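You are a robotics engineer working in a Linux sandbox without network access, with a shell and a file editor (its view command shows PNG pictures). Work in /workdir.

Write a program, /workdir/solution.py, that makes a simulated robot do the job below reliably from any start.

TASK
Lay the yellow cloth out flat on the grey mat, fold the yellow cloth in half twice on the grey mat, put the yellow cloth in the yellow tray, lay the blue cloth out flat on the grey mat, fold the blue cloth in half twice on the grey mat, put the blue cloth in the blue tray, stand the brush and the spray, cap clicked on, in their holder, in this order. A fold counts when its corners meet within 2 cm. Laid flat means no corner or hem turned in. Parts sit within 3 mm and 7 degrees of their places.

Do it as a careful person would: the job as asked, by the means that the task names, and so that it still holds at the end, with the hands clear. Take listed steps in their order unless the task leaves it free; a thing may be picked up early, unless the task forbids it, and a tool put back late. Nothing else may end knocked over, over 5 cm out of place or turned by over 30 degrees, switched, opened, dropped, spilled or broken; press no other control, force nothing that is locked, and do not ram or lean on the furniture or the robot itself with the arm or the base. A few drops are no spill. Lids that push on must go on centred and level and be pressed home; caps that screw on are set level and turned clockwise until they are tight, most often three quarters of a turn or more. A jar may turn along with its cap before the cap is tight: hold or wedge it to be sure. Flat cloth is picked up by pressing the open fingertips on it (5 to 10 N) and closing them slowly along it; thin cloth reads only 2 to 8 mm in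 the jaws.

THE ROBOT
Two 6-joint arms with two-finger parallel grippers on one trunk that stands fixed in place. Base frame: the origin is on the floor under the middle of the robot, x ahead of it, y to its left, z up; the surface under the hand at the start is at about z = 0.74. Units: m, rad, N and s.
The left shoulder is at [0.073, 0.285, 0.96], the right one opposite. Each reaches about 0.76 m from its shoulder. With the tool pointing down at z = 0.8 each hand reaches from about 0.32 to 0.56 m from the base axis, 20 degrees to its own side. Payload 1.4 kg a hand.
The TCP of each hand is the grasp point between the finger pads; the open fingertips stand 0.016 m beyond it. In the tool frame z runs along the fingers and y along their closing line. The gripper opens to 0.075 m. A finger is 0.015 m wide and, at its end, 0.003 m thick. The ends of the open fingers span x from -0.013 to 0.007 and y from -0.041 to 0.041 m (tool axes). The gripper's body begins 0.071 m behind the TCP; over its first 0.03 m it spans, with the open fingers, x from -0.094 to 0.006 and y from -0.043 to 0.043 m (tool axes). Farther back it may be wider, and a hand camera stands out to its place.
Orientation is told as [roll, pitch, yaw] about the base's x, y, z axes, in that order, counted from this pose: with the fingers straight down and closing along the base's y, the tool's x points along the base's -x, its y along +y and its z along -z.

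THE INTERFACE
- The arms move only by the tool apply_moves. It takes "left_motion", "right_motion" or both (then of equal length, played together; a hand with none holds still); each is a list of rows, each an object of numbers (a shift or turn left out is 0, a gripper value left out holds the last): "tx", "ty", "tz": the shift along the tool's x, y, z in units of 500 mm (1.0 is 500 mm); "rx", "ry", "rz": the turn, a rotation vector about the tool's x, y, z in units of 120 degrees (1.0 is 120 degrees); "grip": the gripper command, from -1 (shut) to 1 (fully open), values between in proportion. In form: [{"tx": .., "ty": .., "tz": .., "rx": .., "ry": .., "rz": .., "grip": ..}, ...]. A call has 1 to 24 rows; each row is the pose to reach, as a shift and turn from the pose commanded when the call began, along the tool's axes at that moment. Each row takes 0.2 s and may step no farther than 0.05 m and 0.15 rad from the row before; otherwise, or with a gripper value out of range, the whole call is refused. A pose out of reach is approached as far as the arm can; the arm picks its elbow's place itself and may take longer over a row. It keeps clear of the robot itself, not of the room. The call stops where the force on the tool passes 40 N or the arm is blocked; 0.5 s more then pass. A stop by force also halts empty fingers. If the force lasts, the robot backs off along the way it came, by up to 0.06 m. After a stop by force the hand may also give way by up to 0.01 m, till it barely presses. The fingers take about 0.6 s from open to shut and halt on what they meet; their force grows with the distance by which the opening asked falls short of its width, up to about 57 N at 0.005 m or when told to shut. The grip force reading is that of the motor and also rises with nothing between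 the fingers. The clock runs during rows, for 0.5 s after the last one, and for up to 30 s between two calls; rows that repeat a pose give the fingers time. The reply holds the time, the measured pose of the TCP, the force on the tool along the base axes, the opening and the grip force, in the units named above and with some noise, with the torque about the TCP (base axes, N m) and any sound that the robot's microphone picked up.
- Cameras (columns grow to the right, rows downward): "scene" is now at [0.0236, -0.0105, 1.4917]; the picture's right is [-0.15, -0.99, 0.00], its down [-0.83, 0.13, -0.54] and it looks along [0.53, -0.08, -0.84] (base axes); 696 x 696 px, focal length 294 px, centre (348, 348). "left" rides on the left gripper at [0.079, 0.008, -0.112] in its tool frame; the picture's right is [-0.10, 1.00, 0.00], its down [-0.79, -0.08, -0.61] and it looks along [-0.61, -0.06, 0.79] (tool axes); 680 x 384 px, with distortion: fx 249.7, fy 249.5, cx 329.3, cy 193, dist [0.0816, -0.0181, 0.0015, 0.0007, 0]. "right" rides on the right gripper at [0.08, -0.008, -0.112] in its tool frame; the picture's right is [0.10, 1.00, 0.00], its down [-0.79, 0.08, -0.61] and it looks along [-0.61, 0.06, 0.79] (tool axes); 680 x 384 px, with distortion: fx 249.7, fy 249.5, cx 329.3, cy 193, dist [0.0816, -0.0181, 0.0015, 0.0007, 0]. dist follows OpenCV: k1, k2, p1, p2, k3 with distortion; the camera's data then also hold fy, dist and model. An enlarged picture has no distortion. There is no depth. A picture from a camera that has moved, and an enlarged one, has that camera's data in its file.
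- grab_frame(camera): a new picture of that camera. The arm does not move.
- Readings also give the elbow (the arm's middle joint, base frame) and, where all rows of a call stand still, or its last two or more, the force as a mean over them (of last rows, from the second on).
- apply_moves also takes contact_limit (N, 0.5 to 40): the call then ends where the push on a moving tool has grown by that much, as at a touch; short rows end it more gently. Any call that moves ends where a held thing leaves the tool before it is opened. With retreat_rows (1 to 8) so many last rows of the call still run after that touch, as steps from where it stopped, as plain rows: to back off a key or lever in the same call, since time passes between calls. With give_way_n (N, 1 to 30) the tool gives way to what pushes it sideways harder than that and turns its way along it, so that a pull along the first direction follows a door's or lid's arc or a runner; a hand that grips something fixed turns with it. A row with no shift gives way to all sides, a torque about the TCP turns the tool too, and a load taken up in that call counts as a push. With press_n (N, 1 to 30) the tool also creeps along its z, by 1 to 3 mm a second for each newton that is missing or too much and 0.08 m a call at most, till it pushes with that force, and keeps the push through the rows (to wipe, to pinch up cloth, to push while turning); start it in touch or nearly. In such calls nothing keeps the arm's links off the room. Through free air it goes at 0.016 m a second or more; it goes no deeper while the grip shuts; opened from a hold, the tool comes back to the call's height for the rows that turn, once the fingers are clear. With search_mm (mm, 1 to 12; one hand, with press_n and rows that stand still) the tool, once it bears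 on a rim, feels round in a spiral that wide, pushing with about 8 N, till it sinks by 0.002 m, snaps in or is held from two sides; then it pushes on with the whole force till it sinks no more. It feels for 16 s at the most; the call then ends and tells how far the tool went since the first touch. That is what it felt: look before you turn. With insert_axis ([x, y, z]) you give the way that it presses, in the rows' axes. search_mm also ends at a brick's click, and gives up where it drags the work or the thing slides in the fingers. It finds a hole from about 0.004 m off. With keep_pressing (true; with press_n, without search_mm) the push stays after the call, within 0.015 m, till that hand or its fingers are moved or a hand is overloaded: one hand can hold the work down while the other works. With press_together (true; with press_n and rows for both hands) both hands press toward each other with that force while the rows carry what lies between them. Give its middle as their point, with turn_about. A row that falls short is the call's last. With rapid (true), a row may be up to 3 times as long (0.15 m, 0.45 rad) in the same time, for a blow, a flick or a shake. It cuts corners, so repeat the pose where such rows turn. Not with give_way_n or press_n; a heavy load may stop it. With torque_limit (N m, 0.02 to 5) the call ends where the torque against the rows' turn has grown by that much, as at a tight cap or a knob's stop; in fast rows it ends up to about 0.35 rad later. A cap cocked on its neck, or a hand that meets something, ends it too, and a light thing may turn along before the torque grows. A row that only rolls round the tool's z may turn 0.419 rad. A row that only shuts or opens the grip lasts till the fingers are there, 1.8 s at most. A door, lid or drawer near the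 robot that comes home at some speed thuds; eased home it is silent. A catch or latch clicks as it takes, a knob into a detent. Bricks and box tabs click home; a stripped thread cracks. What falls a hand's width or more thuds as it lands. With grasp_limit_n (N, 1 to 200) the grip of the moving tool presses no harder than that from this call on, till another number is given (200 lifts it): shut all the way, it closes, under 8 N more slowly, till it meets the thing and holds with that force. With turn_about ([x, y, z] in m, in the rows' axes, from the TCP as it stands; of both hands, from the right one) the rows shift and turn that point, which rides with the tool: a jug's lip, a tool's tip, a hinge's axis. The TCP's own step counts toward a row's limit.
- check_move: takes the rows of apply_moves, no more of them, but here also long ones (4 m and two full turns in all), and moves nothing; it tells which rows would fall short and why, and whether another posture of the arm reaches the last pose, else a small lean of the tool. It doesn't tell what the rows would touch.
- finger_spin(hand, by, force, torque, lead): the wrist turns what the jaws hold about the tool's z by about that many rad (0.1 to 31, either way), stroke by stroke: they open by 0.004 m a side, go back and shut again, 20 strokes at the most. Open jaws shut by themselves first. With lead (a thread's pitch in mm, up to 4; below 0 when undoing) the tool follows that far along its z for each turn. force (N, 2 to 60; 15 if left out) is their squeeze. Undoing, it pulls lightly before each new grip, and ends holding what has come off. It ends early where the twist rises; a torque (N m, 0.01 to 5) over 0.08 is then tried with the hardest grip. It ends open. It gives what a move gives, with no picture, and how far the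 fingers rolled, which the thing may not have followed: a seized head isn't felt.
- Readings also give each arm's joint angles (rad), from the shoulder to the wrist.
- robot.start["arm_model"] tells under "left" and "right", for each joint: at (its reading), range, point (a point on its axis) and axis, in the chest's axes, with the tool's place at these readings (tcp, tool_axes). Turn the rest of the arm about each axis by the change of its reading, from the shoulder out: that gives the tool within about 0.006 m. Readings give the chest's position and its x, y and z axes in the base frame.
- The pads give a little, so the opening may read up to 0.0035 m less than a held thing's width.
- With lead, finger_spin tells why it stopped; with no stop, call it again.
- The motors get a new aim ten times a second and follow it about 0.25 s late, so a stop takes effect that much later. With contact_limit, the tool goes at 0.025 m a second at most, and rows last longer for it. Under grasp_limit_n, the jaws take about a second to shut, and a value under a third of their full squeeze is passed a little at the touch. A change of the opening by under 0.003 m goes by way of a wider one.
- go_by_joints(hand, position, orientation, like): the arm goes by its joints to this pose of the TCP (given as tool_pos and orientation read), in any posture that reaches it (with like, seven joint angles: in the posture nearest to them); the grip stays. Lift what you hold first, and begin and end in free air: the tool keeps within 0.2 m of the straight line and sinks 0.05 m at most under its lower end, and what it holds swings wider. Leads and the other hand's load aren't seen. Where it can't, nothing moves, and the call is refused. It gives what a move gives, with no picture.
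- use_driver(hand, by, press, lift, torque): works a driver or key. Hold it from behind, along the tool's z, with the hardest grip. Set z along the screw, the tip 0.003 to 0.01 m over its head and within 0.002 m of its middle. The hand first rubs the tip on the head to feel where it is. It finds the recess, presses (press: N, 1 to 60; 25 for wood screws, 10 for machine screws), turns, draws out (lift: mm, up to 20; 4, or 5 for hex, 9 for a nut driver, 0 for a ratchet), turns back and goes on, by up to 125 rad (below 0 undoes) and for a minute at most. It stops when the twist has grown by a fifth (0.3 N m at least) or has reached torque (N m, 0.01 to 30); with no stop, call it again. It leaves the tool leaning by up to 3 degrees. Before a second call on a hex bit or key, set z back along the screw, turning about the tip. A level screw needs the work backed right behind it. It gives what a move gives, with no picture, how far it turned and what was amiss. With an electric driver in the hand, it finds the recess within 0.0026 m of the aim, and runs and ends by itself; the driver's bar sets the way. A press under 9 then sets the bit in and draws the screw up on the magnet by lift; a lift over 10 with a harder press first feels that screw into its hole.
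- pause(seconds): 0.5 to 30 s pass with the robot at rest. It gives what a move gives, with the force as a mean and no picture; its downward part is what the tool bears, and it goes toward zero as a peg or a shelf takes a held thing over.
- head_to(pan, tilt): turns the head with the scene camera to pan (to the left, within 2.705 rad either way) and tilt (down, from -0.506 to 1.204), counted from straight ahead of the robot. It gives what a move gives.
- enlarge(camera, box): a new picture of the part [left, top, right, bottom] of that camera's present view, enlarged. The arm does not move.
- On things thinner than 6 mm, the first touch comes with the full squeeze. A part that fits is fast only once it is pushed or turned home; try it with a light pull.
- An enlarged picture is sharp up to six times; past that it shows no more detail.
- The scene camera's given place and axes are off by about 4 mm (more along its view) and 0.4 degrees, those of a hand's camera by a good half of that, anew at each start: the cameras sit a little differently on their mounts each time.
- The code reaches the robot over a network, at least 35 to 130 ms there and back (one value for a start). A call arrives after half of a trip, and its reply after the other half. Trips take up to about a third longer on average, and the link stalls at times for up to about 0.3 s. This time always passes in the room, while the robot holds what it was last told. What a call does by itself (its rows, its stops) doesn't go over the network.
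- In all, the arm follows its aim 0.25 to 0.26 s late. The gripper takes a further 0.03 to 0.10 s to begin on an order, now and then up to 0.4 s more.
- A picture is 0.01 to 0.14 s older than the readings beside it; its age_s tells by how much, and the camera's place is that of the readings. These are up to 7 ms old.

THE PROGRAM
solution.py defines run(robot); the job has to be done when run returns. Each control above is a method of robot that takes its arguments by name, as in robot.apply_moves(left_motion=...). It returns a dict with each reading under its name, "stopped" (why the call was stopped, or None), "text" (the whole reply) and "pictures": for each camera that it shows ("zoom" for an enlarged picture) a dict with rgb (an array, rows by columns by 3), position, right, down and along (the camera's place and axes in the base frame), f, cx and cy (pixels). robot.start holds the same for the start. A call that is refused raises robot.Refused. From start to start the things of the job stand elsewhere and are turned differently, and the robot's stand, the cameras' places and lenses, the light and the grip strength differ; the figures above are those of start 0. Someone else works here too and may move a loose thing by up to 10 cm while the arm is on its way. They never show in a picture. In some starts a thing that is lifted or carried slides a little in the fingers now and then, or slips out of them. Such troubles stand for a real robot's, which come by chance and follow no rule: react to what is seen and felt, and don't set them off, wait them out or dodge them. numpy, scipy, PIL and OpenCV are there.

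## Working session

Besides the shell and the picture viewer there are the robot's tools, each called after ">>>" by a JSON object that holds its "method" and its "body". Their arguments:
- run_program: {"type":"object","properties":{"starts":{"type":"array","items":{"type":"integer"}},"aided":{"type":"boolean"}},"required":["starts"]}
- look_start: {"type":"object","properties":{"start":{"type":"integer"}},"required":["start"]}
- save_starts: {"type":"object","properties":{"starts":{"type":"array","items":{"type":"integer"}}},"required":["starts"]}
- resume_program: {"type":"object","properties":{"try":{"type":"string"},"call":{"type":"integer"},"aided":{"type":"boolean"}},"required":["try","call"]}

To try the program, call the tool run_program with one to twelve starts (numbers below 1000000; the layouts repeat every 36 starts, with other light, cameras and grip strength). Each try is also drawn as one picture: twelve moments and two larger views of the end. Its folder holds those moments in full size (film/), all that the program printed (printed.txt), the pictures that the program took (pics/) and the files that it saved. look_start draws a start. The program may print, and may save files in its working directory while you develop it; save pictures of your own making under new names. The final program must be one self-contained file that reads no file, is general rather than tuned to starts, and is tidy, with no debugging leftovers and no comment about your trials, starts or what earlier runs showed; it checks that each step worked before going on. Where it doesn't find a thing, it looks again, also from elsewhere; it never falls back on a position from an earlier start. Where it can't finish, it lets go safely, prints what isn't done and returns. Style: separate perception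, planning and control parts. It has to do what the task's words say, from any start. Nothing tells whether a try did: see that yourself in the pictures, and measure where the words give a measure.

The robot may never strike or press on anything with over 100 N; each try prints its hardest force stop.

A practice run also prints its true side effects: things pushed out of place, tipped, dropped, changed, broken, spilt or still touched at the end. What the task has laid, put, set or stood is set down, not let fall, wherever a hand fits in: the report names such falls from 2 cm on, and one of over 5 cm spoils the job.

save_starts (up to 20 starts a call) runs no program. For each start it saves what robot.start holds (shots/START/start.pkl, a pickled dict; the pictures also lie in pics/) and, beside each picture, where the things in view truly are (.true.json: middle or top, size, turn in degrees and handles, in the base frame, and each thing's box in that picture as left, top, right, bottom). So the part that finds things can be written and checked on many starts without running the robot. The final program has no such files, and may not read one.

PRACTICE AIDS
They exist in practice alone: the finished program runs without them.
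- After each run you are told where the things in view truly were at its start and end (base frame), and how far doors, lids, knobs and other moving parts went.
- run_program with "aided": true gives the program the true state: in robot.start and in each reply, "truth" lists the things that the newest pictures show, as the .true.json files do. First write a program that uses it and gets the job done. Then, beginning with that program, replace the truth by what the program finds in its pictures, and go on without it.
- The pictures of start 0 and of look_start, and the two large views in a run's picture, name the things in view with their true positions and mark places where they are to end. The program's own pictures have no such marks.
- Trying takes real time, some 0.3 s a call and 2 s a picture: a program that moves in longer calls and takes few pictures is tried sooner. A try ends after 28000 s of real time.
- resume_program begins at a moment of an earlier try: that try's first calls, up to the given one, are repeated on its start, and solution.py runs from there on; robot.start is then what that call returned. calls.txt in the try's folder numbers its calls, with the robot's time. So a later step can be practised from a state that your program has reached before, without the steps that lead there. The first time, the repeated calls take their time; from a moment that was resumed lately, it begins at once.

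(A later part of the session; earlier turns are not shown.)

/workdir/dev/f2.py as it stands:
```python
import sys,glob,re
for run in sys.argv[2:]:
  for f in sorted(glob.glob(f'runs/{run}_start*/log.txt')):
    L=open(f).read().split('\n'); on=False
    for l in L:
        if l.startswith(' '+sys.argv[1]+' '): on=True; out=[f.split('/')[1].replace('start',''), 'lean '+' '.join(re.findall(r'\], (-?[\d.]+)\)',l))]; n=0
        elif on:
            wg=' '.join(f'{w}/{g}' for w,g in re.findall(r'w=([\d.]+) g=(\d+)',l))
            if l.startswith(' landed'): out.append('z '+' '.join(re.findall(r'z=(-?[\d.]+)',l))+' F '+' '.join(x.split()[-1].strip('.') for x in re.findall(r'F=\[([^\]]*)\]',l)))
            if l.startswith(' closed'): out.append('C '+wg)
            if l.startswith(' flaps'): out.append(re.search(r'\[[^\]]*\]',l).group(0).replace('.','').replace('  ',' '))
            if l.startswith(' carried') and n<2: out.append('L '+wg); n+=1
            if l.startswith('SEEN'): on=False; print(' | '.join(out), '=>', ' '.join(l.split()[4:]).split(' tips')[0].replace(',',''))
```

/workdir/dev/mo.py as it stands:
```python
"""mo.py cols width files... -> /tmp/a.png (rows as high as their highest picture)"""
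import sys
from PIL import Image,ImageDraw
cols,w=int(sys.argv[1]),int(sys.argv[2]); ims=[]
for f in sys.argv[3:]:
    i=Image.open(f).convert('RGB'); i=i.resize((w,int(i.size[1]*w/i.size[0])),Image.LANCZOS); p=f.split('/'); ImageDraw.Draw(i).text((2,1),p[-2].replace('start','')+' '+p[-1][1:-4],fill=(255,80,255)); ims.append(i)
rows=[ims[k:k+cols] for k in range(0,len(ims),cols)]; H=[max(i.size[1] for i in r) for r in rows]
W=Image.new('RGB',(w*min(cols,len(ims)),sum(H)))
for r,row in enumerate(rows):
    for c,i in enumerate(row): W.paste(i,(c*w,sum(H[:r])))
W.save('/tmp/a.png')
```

```bash
cd /workdir && python3 dev/f2.py fold2 054; grep -h "SEEN .* fold1" runs/054_*/log.txt | cut -c1-120; grep -c Traceback runs/054_*/log.txt
```

```text
054_36 | lean 0.6 0.6 | z 1.8 F 7 | C 2.0/57 | L 2.0/58 | z 1.3 F 17 | C 1.7/57 | L 2.0/57 1.7/57 => A=184 len [170 123 122 151] cgap [35 4 4 3] hgap 26
054_48 | lean 0.5 0.6 | z 1.5 F 10 | C 2.7/19 | L 2.2/60 | z 0.5 F 13 | C 2.1/12 | L 2.2/59 2.0/59 => A=197 len [154 185 120 134] cgap [11 45 3 2] hgap 31
054_49 | lean 0.6 0.6 | z -0.4 F 10 | C 1.9/54 | L 1.9/54 | z 1.4 F 14 | C 3.4/10 | L 3.1/8 1.9/54 => A=165 len [132 118 142 128] cgap [3 4 8 4] hgap 10
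054_54 | lean 0.6 0.7 | z 1.0 F 12 | C 2.3/26 | L 2.4/26 | z 2.2 F 14 | C 1.9/50 | L 1.9/50 2.4/26 => A=194 len [183 123 120 170] cgap [54 2 3 0] hgap 25
054_59 | lean 0.6 0.6 | z 0.9 F 9 | C 2.0/14 | L 1.6/56 | z 0.3 F 12 | C 2.5/30 | L 1.6/56 2.1/56 => A=182 len [132 166 114 143] cgap [6 23 9 11] hgap 18
054_63 | lean 0.6 0.6 | z 2.4 F 5 | C 2.8/23 | L 2.3/60 | z 1.4 F 12 | C 1.6/60 | L 2.3/60 1.6/60 => A=189 len [169 120 135 143] cgap [35 8 1 9] hgap 25
054_64 | lean 0.4 0.7 | z 2.0 F 10 | C 1.9/59 | L 1.8/59 | z 0.0 F 15 | C 3.7/22 | L 1.8/59 2.9/59 => A=172 len [139 128 133 130] cgap [8 6 2 8] hgap 3
054_67 | lean 0.6 0.7 | z 2.2 F 11 | C 2.2/21 | L 2.2/20 | z -0.4 F 12 | C 0.0/37 | z -0.9 F 12 | C 0.2/42 | z -1.6 F 18 | C 0.3/43 | L 2.2/21 | z 3.2 F 6 => A=301 len [251 129 240 117] cgap [2 4 1 3] hgap 10
054_71 | lean 0.6 0.6 | z 0.6 F 10 | C 3.1/9 | L 3.1/9 | z 1.3 F 11 | C 3.3/11 | L 2.2/6 3.1/9 => A=197 len [138 132 132 184] cgap [38 1 5 13] hgap 29
SEEN yellow fold1 d027 A=329 len [267, 129, 249, 127] cgap [8, 6, 3, 1] hgap 3 tips [0.6, 0.9, 0.3, 0.8] over -22 [#212 
SEEN blue fold1 d047 A=323 len [125, 257, 128, 256] cgap [1, 3, 2, 6] hgap 9 tips [0.8, 1.0, 0.5, 0.6] over -17 [#203 t=
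SEEN yellow fold1 d019 A=334 len [263, 128, 255, 133] cgap [2, 10, 2, 7] hgap 5 tips [1.0, 0.1, 0.6, 0.2] over -17 [#150
SEEN blue fold1 d015 A=316 len [254, 126, 260, 122] cgap [2, 7, 4, 6] hgap 7 tips [0.9, 0.7, 0.9, 0.1] over 5 [#130 t=20
SEEN blue fold1 d066 A=324 len [126, 251, 127, 262] cgap [6, 3, 3, 5] hgap 6 tips [0.4, 0.5, 0.5, 0.9] over -6 [#326 t=4
SEEN yellow fold1 d011 A=316 len [254, 124, 255, 123] cgap [2, 3, 2, 1] hgap 4 tips [0.8, 0.9, 0.8, 0.6] over -25 [#106 
SEEN yellow fold1 d081 A=319 len [253, 122, 256, 128] cgap [2, 4, 1, 2] hgap 3 tips [1.0, 0.6, 0.9, 0.7] over -23 [#342 
SEEN yellow fold1 d061 A=330 len [258, 129, 255, 130] cgap [4, 3, 1, 2] hgap 3 tips [0.9, 1.0, 0.8, 0.9] over -12 [#218 
SEEN blue fold1 d052 A=319 len [258, 120, 259, 127] cgap [4, 1, 1, 4] hgap 2 tips [0.7, 0.5, 0.9, 0.6] over -18 [#201 t=
SEEN blue fold1 d054 A=301 len [251, 129, 240, 117] cgap [2, 4, 1, 3] hgap 10 tips [1.0, 1.0, 0.9, 1.0] over -17 [#232 t
SEEN blue fold1 d025 A=326 len [129, 251, 125, 264] cgap [7, 2, 1, 3] hgap 3 tips [0.3, 0.8, 0.5, 1.0] over -10 [#217 t=
runs/054_start36/log.txt:0
runs/054_start41/log.txt:0
runs/054_start44/log.txt:0
runs/054_start47/log.txt:0
runs/054_start48/log.txt:0
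runs/054_start49/log.txt:0
runs/054_start54/log.txt:0
runs/054_start59/log.txt:0
runs/054_start63/log.txt:0
runs/054_start64/log.txt:0
runs/054_start67/log.txt:0
runs/054_start71/log.txt:0
```

```bash
cd /workdir && fs=""; for n in 36 48 49 54 59 63 64 71; do fs="$fs $(ls runs/054_start$n/d*_arch.jpg) $(ls runs/054_start$n/d*_fold2.jpg)"; done; python3 dev/mo.py 4 420 $fs; ls runs | wc -l; du -sh runs; df -h . | tail -1; nproc
```

```text
192
3.4G	runs
/dev/vda        252G  5.2G   77G   7% /
2
```

View /tmp/a.png

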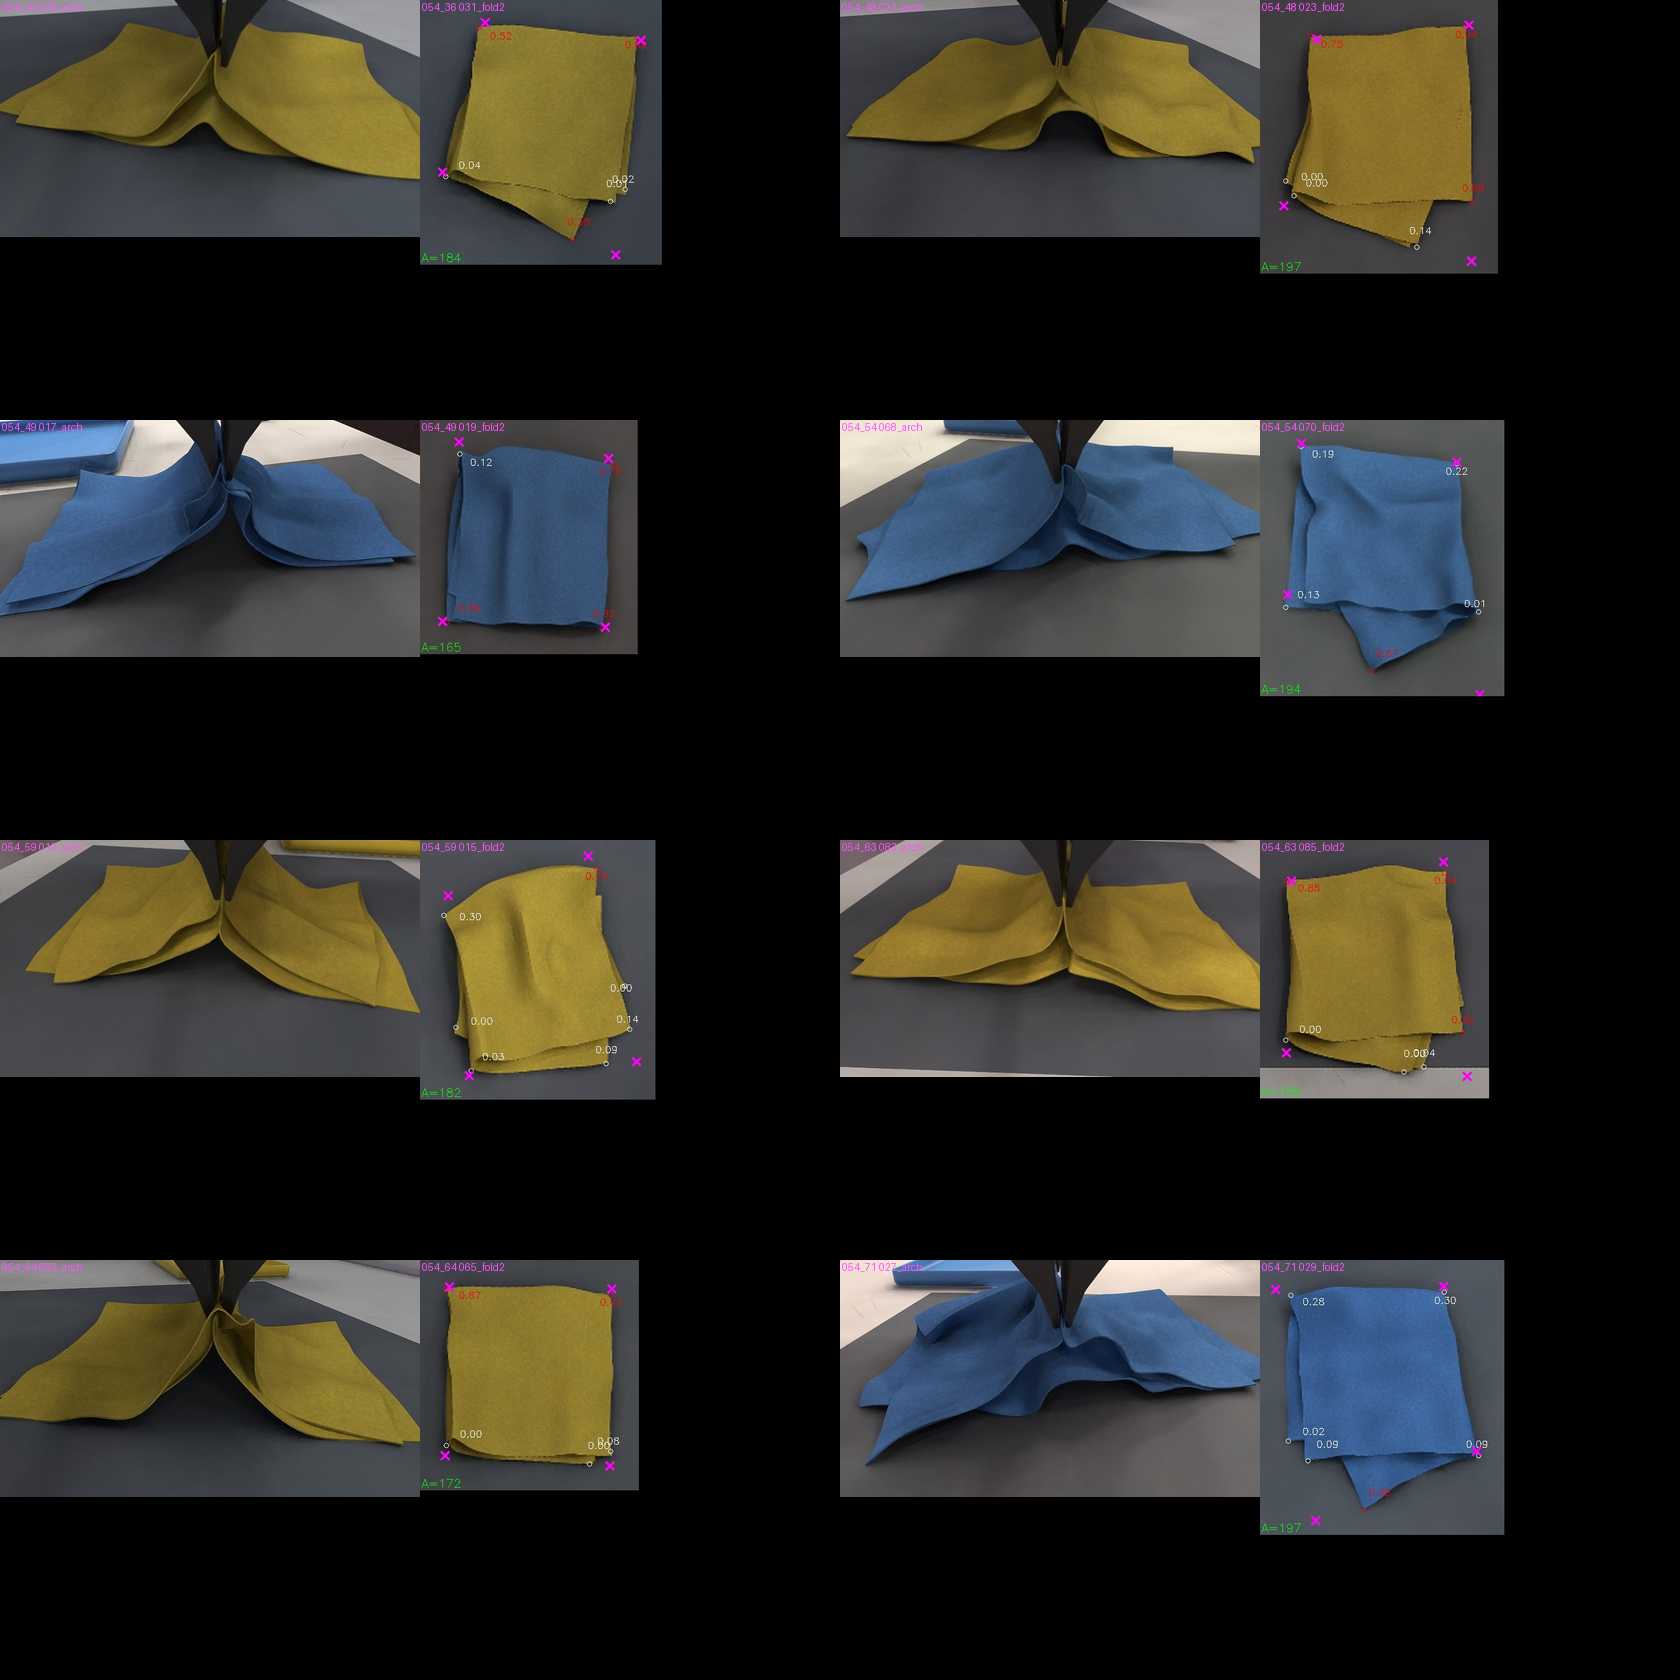

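```bash
cd /workdir; grep -n "BIAS\|DOUBLE\|INSET" src_bak7/45_clothplan.py src_bak6/45_clothplan.py | cut -c1-220
```

```text
src_bak7/45_clothplan.py:5:HEM_INSET = 0.009  # of the outer fingertip from both hems at a corner
src_bak7/45_clothplan.py:6:DEEP_INSET = 0.024  # the same where a lower layer is to be left lying
src_bak7/45_clothplan.py:13:FOLD_INSET, DOUBLE_INSET = 0.014, 0.022  # of a fold's pinch from an edge, and from two loose hems
src_bak7/45_clothplan.py:14:FOLD_BIAS = 0.005  # by which the first fold's lower half is made longer, so that the second fold's pinch takes it
src_bak7/45_clothplan.py:16:DOUBLE_OPENING = 0.042
src_bak7/45_clothplan.py:126:    plans, inset = [], HEM_INSET if cloth.area > 0.6 * CLOTH_SIDE ** 2 else DEEP_INSET
src_bak7/45_clothplan.py:313:    line, opening = unit(ends[0] - ends[1]), DOUBLE_OPENING if doubled else NARROW_OPENING
src_bak7/45_clothplan.py:314:    places = sorted([ends[0] - FOLD_INSET * line, ends[1] + (DOUBLE_INSET if doubled else FOLD_INSET) * line],
src_bak7/45_clothplan.py:353:    pairs = {lower: fold_pinches(room, ends - lower * FOLD_BIAS * ahead, False) for lower in (1, -1)}
src_bak6/45_clothplan.py:5:HEM_INSET = 0.009  # of the outer fingertip from both hems at a corner
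src_bak6/45_clothplan.py:6:DEEP_INSET = 0.024  # the same where a lower layer is to be left lying
src_bak6/45_clothplan.py:13:FOLD_INSET, DOUBLE_INSET = 0.014, 0.022  # of a fold's pinch from an edge, and from two loose hems
src_bak6/45_clothplan.py:14:FOLD_BIAS = 0.005  # by which the first fold's lower half is made longer, so that the second fold's pinch takes it
src_bak6/45_clothplan.py:16:DOUBLE_OPENING = 0.042
src_bak6/45_clothplan.py:126:    plans, inset = [], HEM_INSET if cloth.area > 0.6 * CLOTH_SIDE ** 2 else DEEP_INSET
src_bak6/45_clothplan.py:313:    line, opening = unit(ends[0] - ends[1]), DOUBLE_OPENING if doubled else NARROW_OPENING
src_bak6/45_clothplan.py:314:    places = sorted([ends[0] - FOLD_INSET * line, ends[1] + (DOUBLE_INSET if doubled else FOLD_INSET) * line],
src_bak6/45_clothplan.py:353:    pairs = {lower: fold_pinches(room, ends - lower * FOLD_BIAS * ahead, False) for lower in (1, -1)}
```

```bash
cd /workdir && fs=""; for n in 36 48 49 54 59 63 64 71 67; do fs="$fs $(ls runs/054_start$n/d*_fold1.jpg)"; done; python3 dev/mo.py 5 400 $fs
```

```text
(no output)
```

View /tmp/a.png

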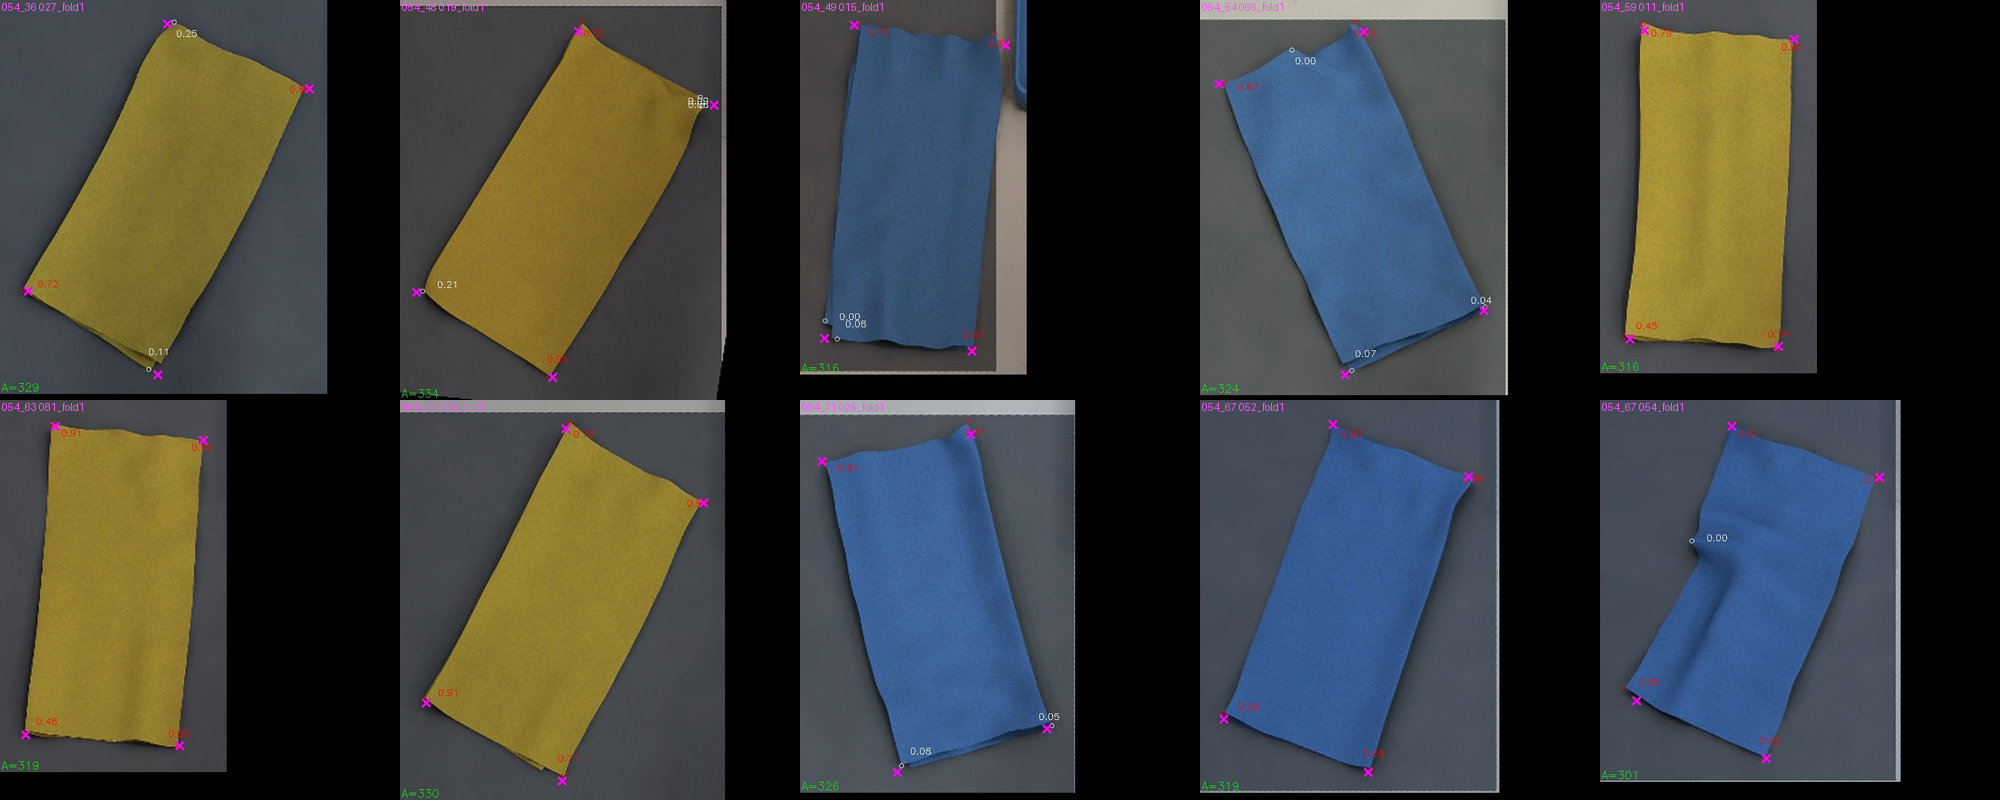

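```bash
cd /workdir && ls && wc -l src/*.py
```

```text
build.py
cal
dev
kin0.py
pics
runs
shots
solution.py
src
src_bak1
src_bak2
src_bak3
src_bak4
src_bak5
src_bak6
src_bak7
src_bak8
start0
tbl.py
    26 src/00_head.py
   264 src/10_geometry.py
   167 src/20_calib.py
   329 src/30_cloth.py
   248 src/35_items.py
   214 src/40_plan.py
   396 src/45_clothplan.py
   151 src/47_itemplan.py
   292 src/50_control.py
    49 src/60_setup.py
   203 src/70_clothhands.py
   134 src/75_itemhand.py
   288 src/80_clothjob.py
   127 src/85_itemjob.py
    37 src/90_job.py
  2925 total
```

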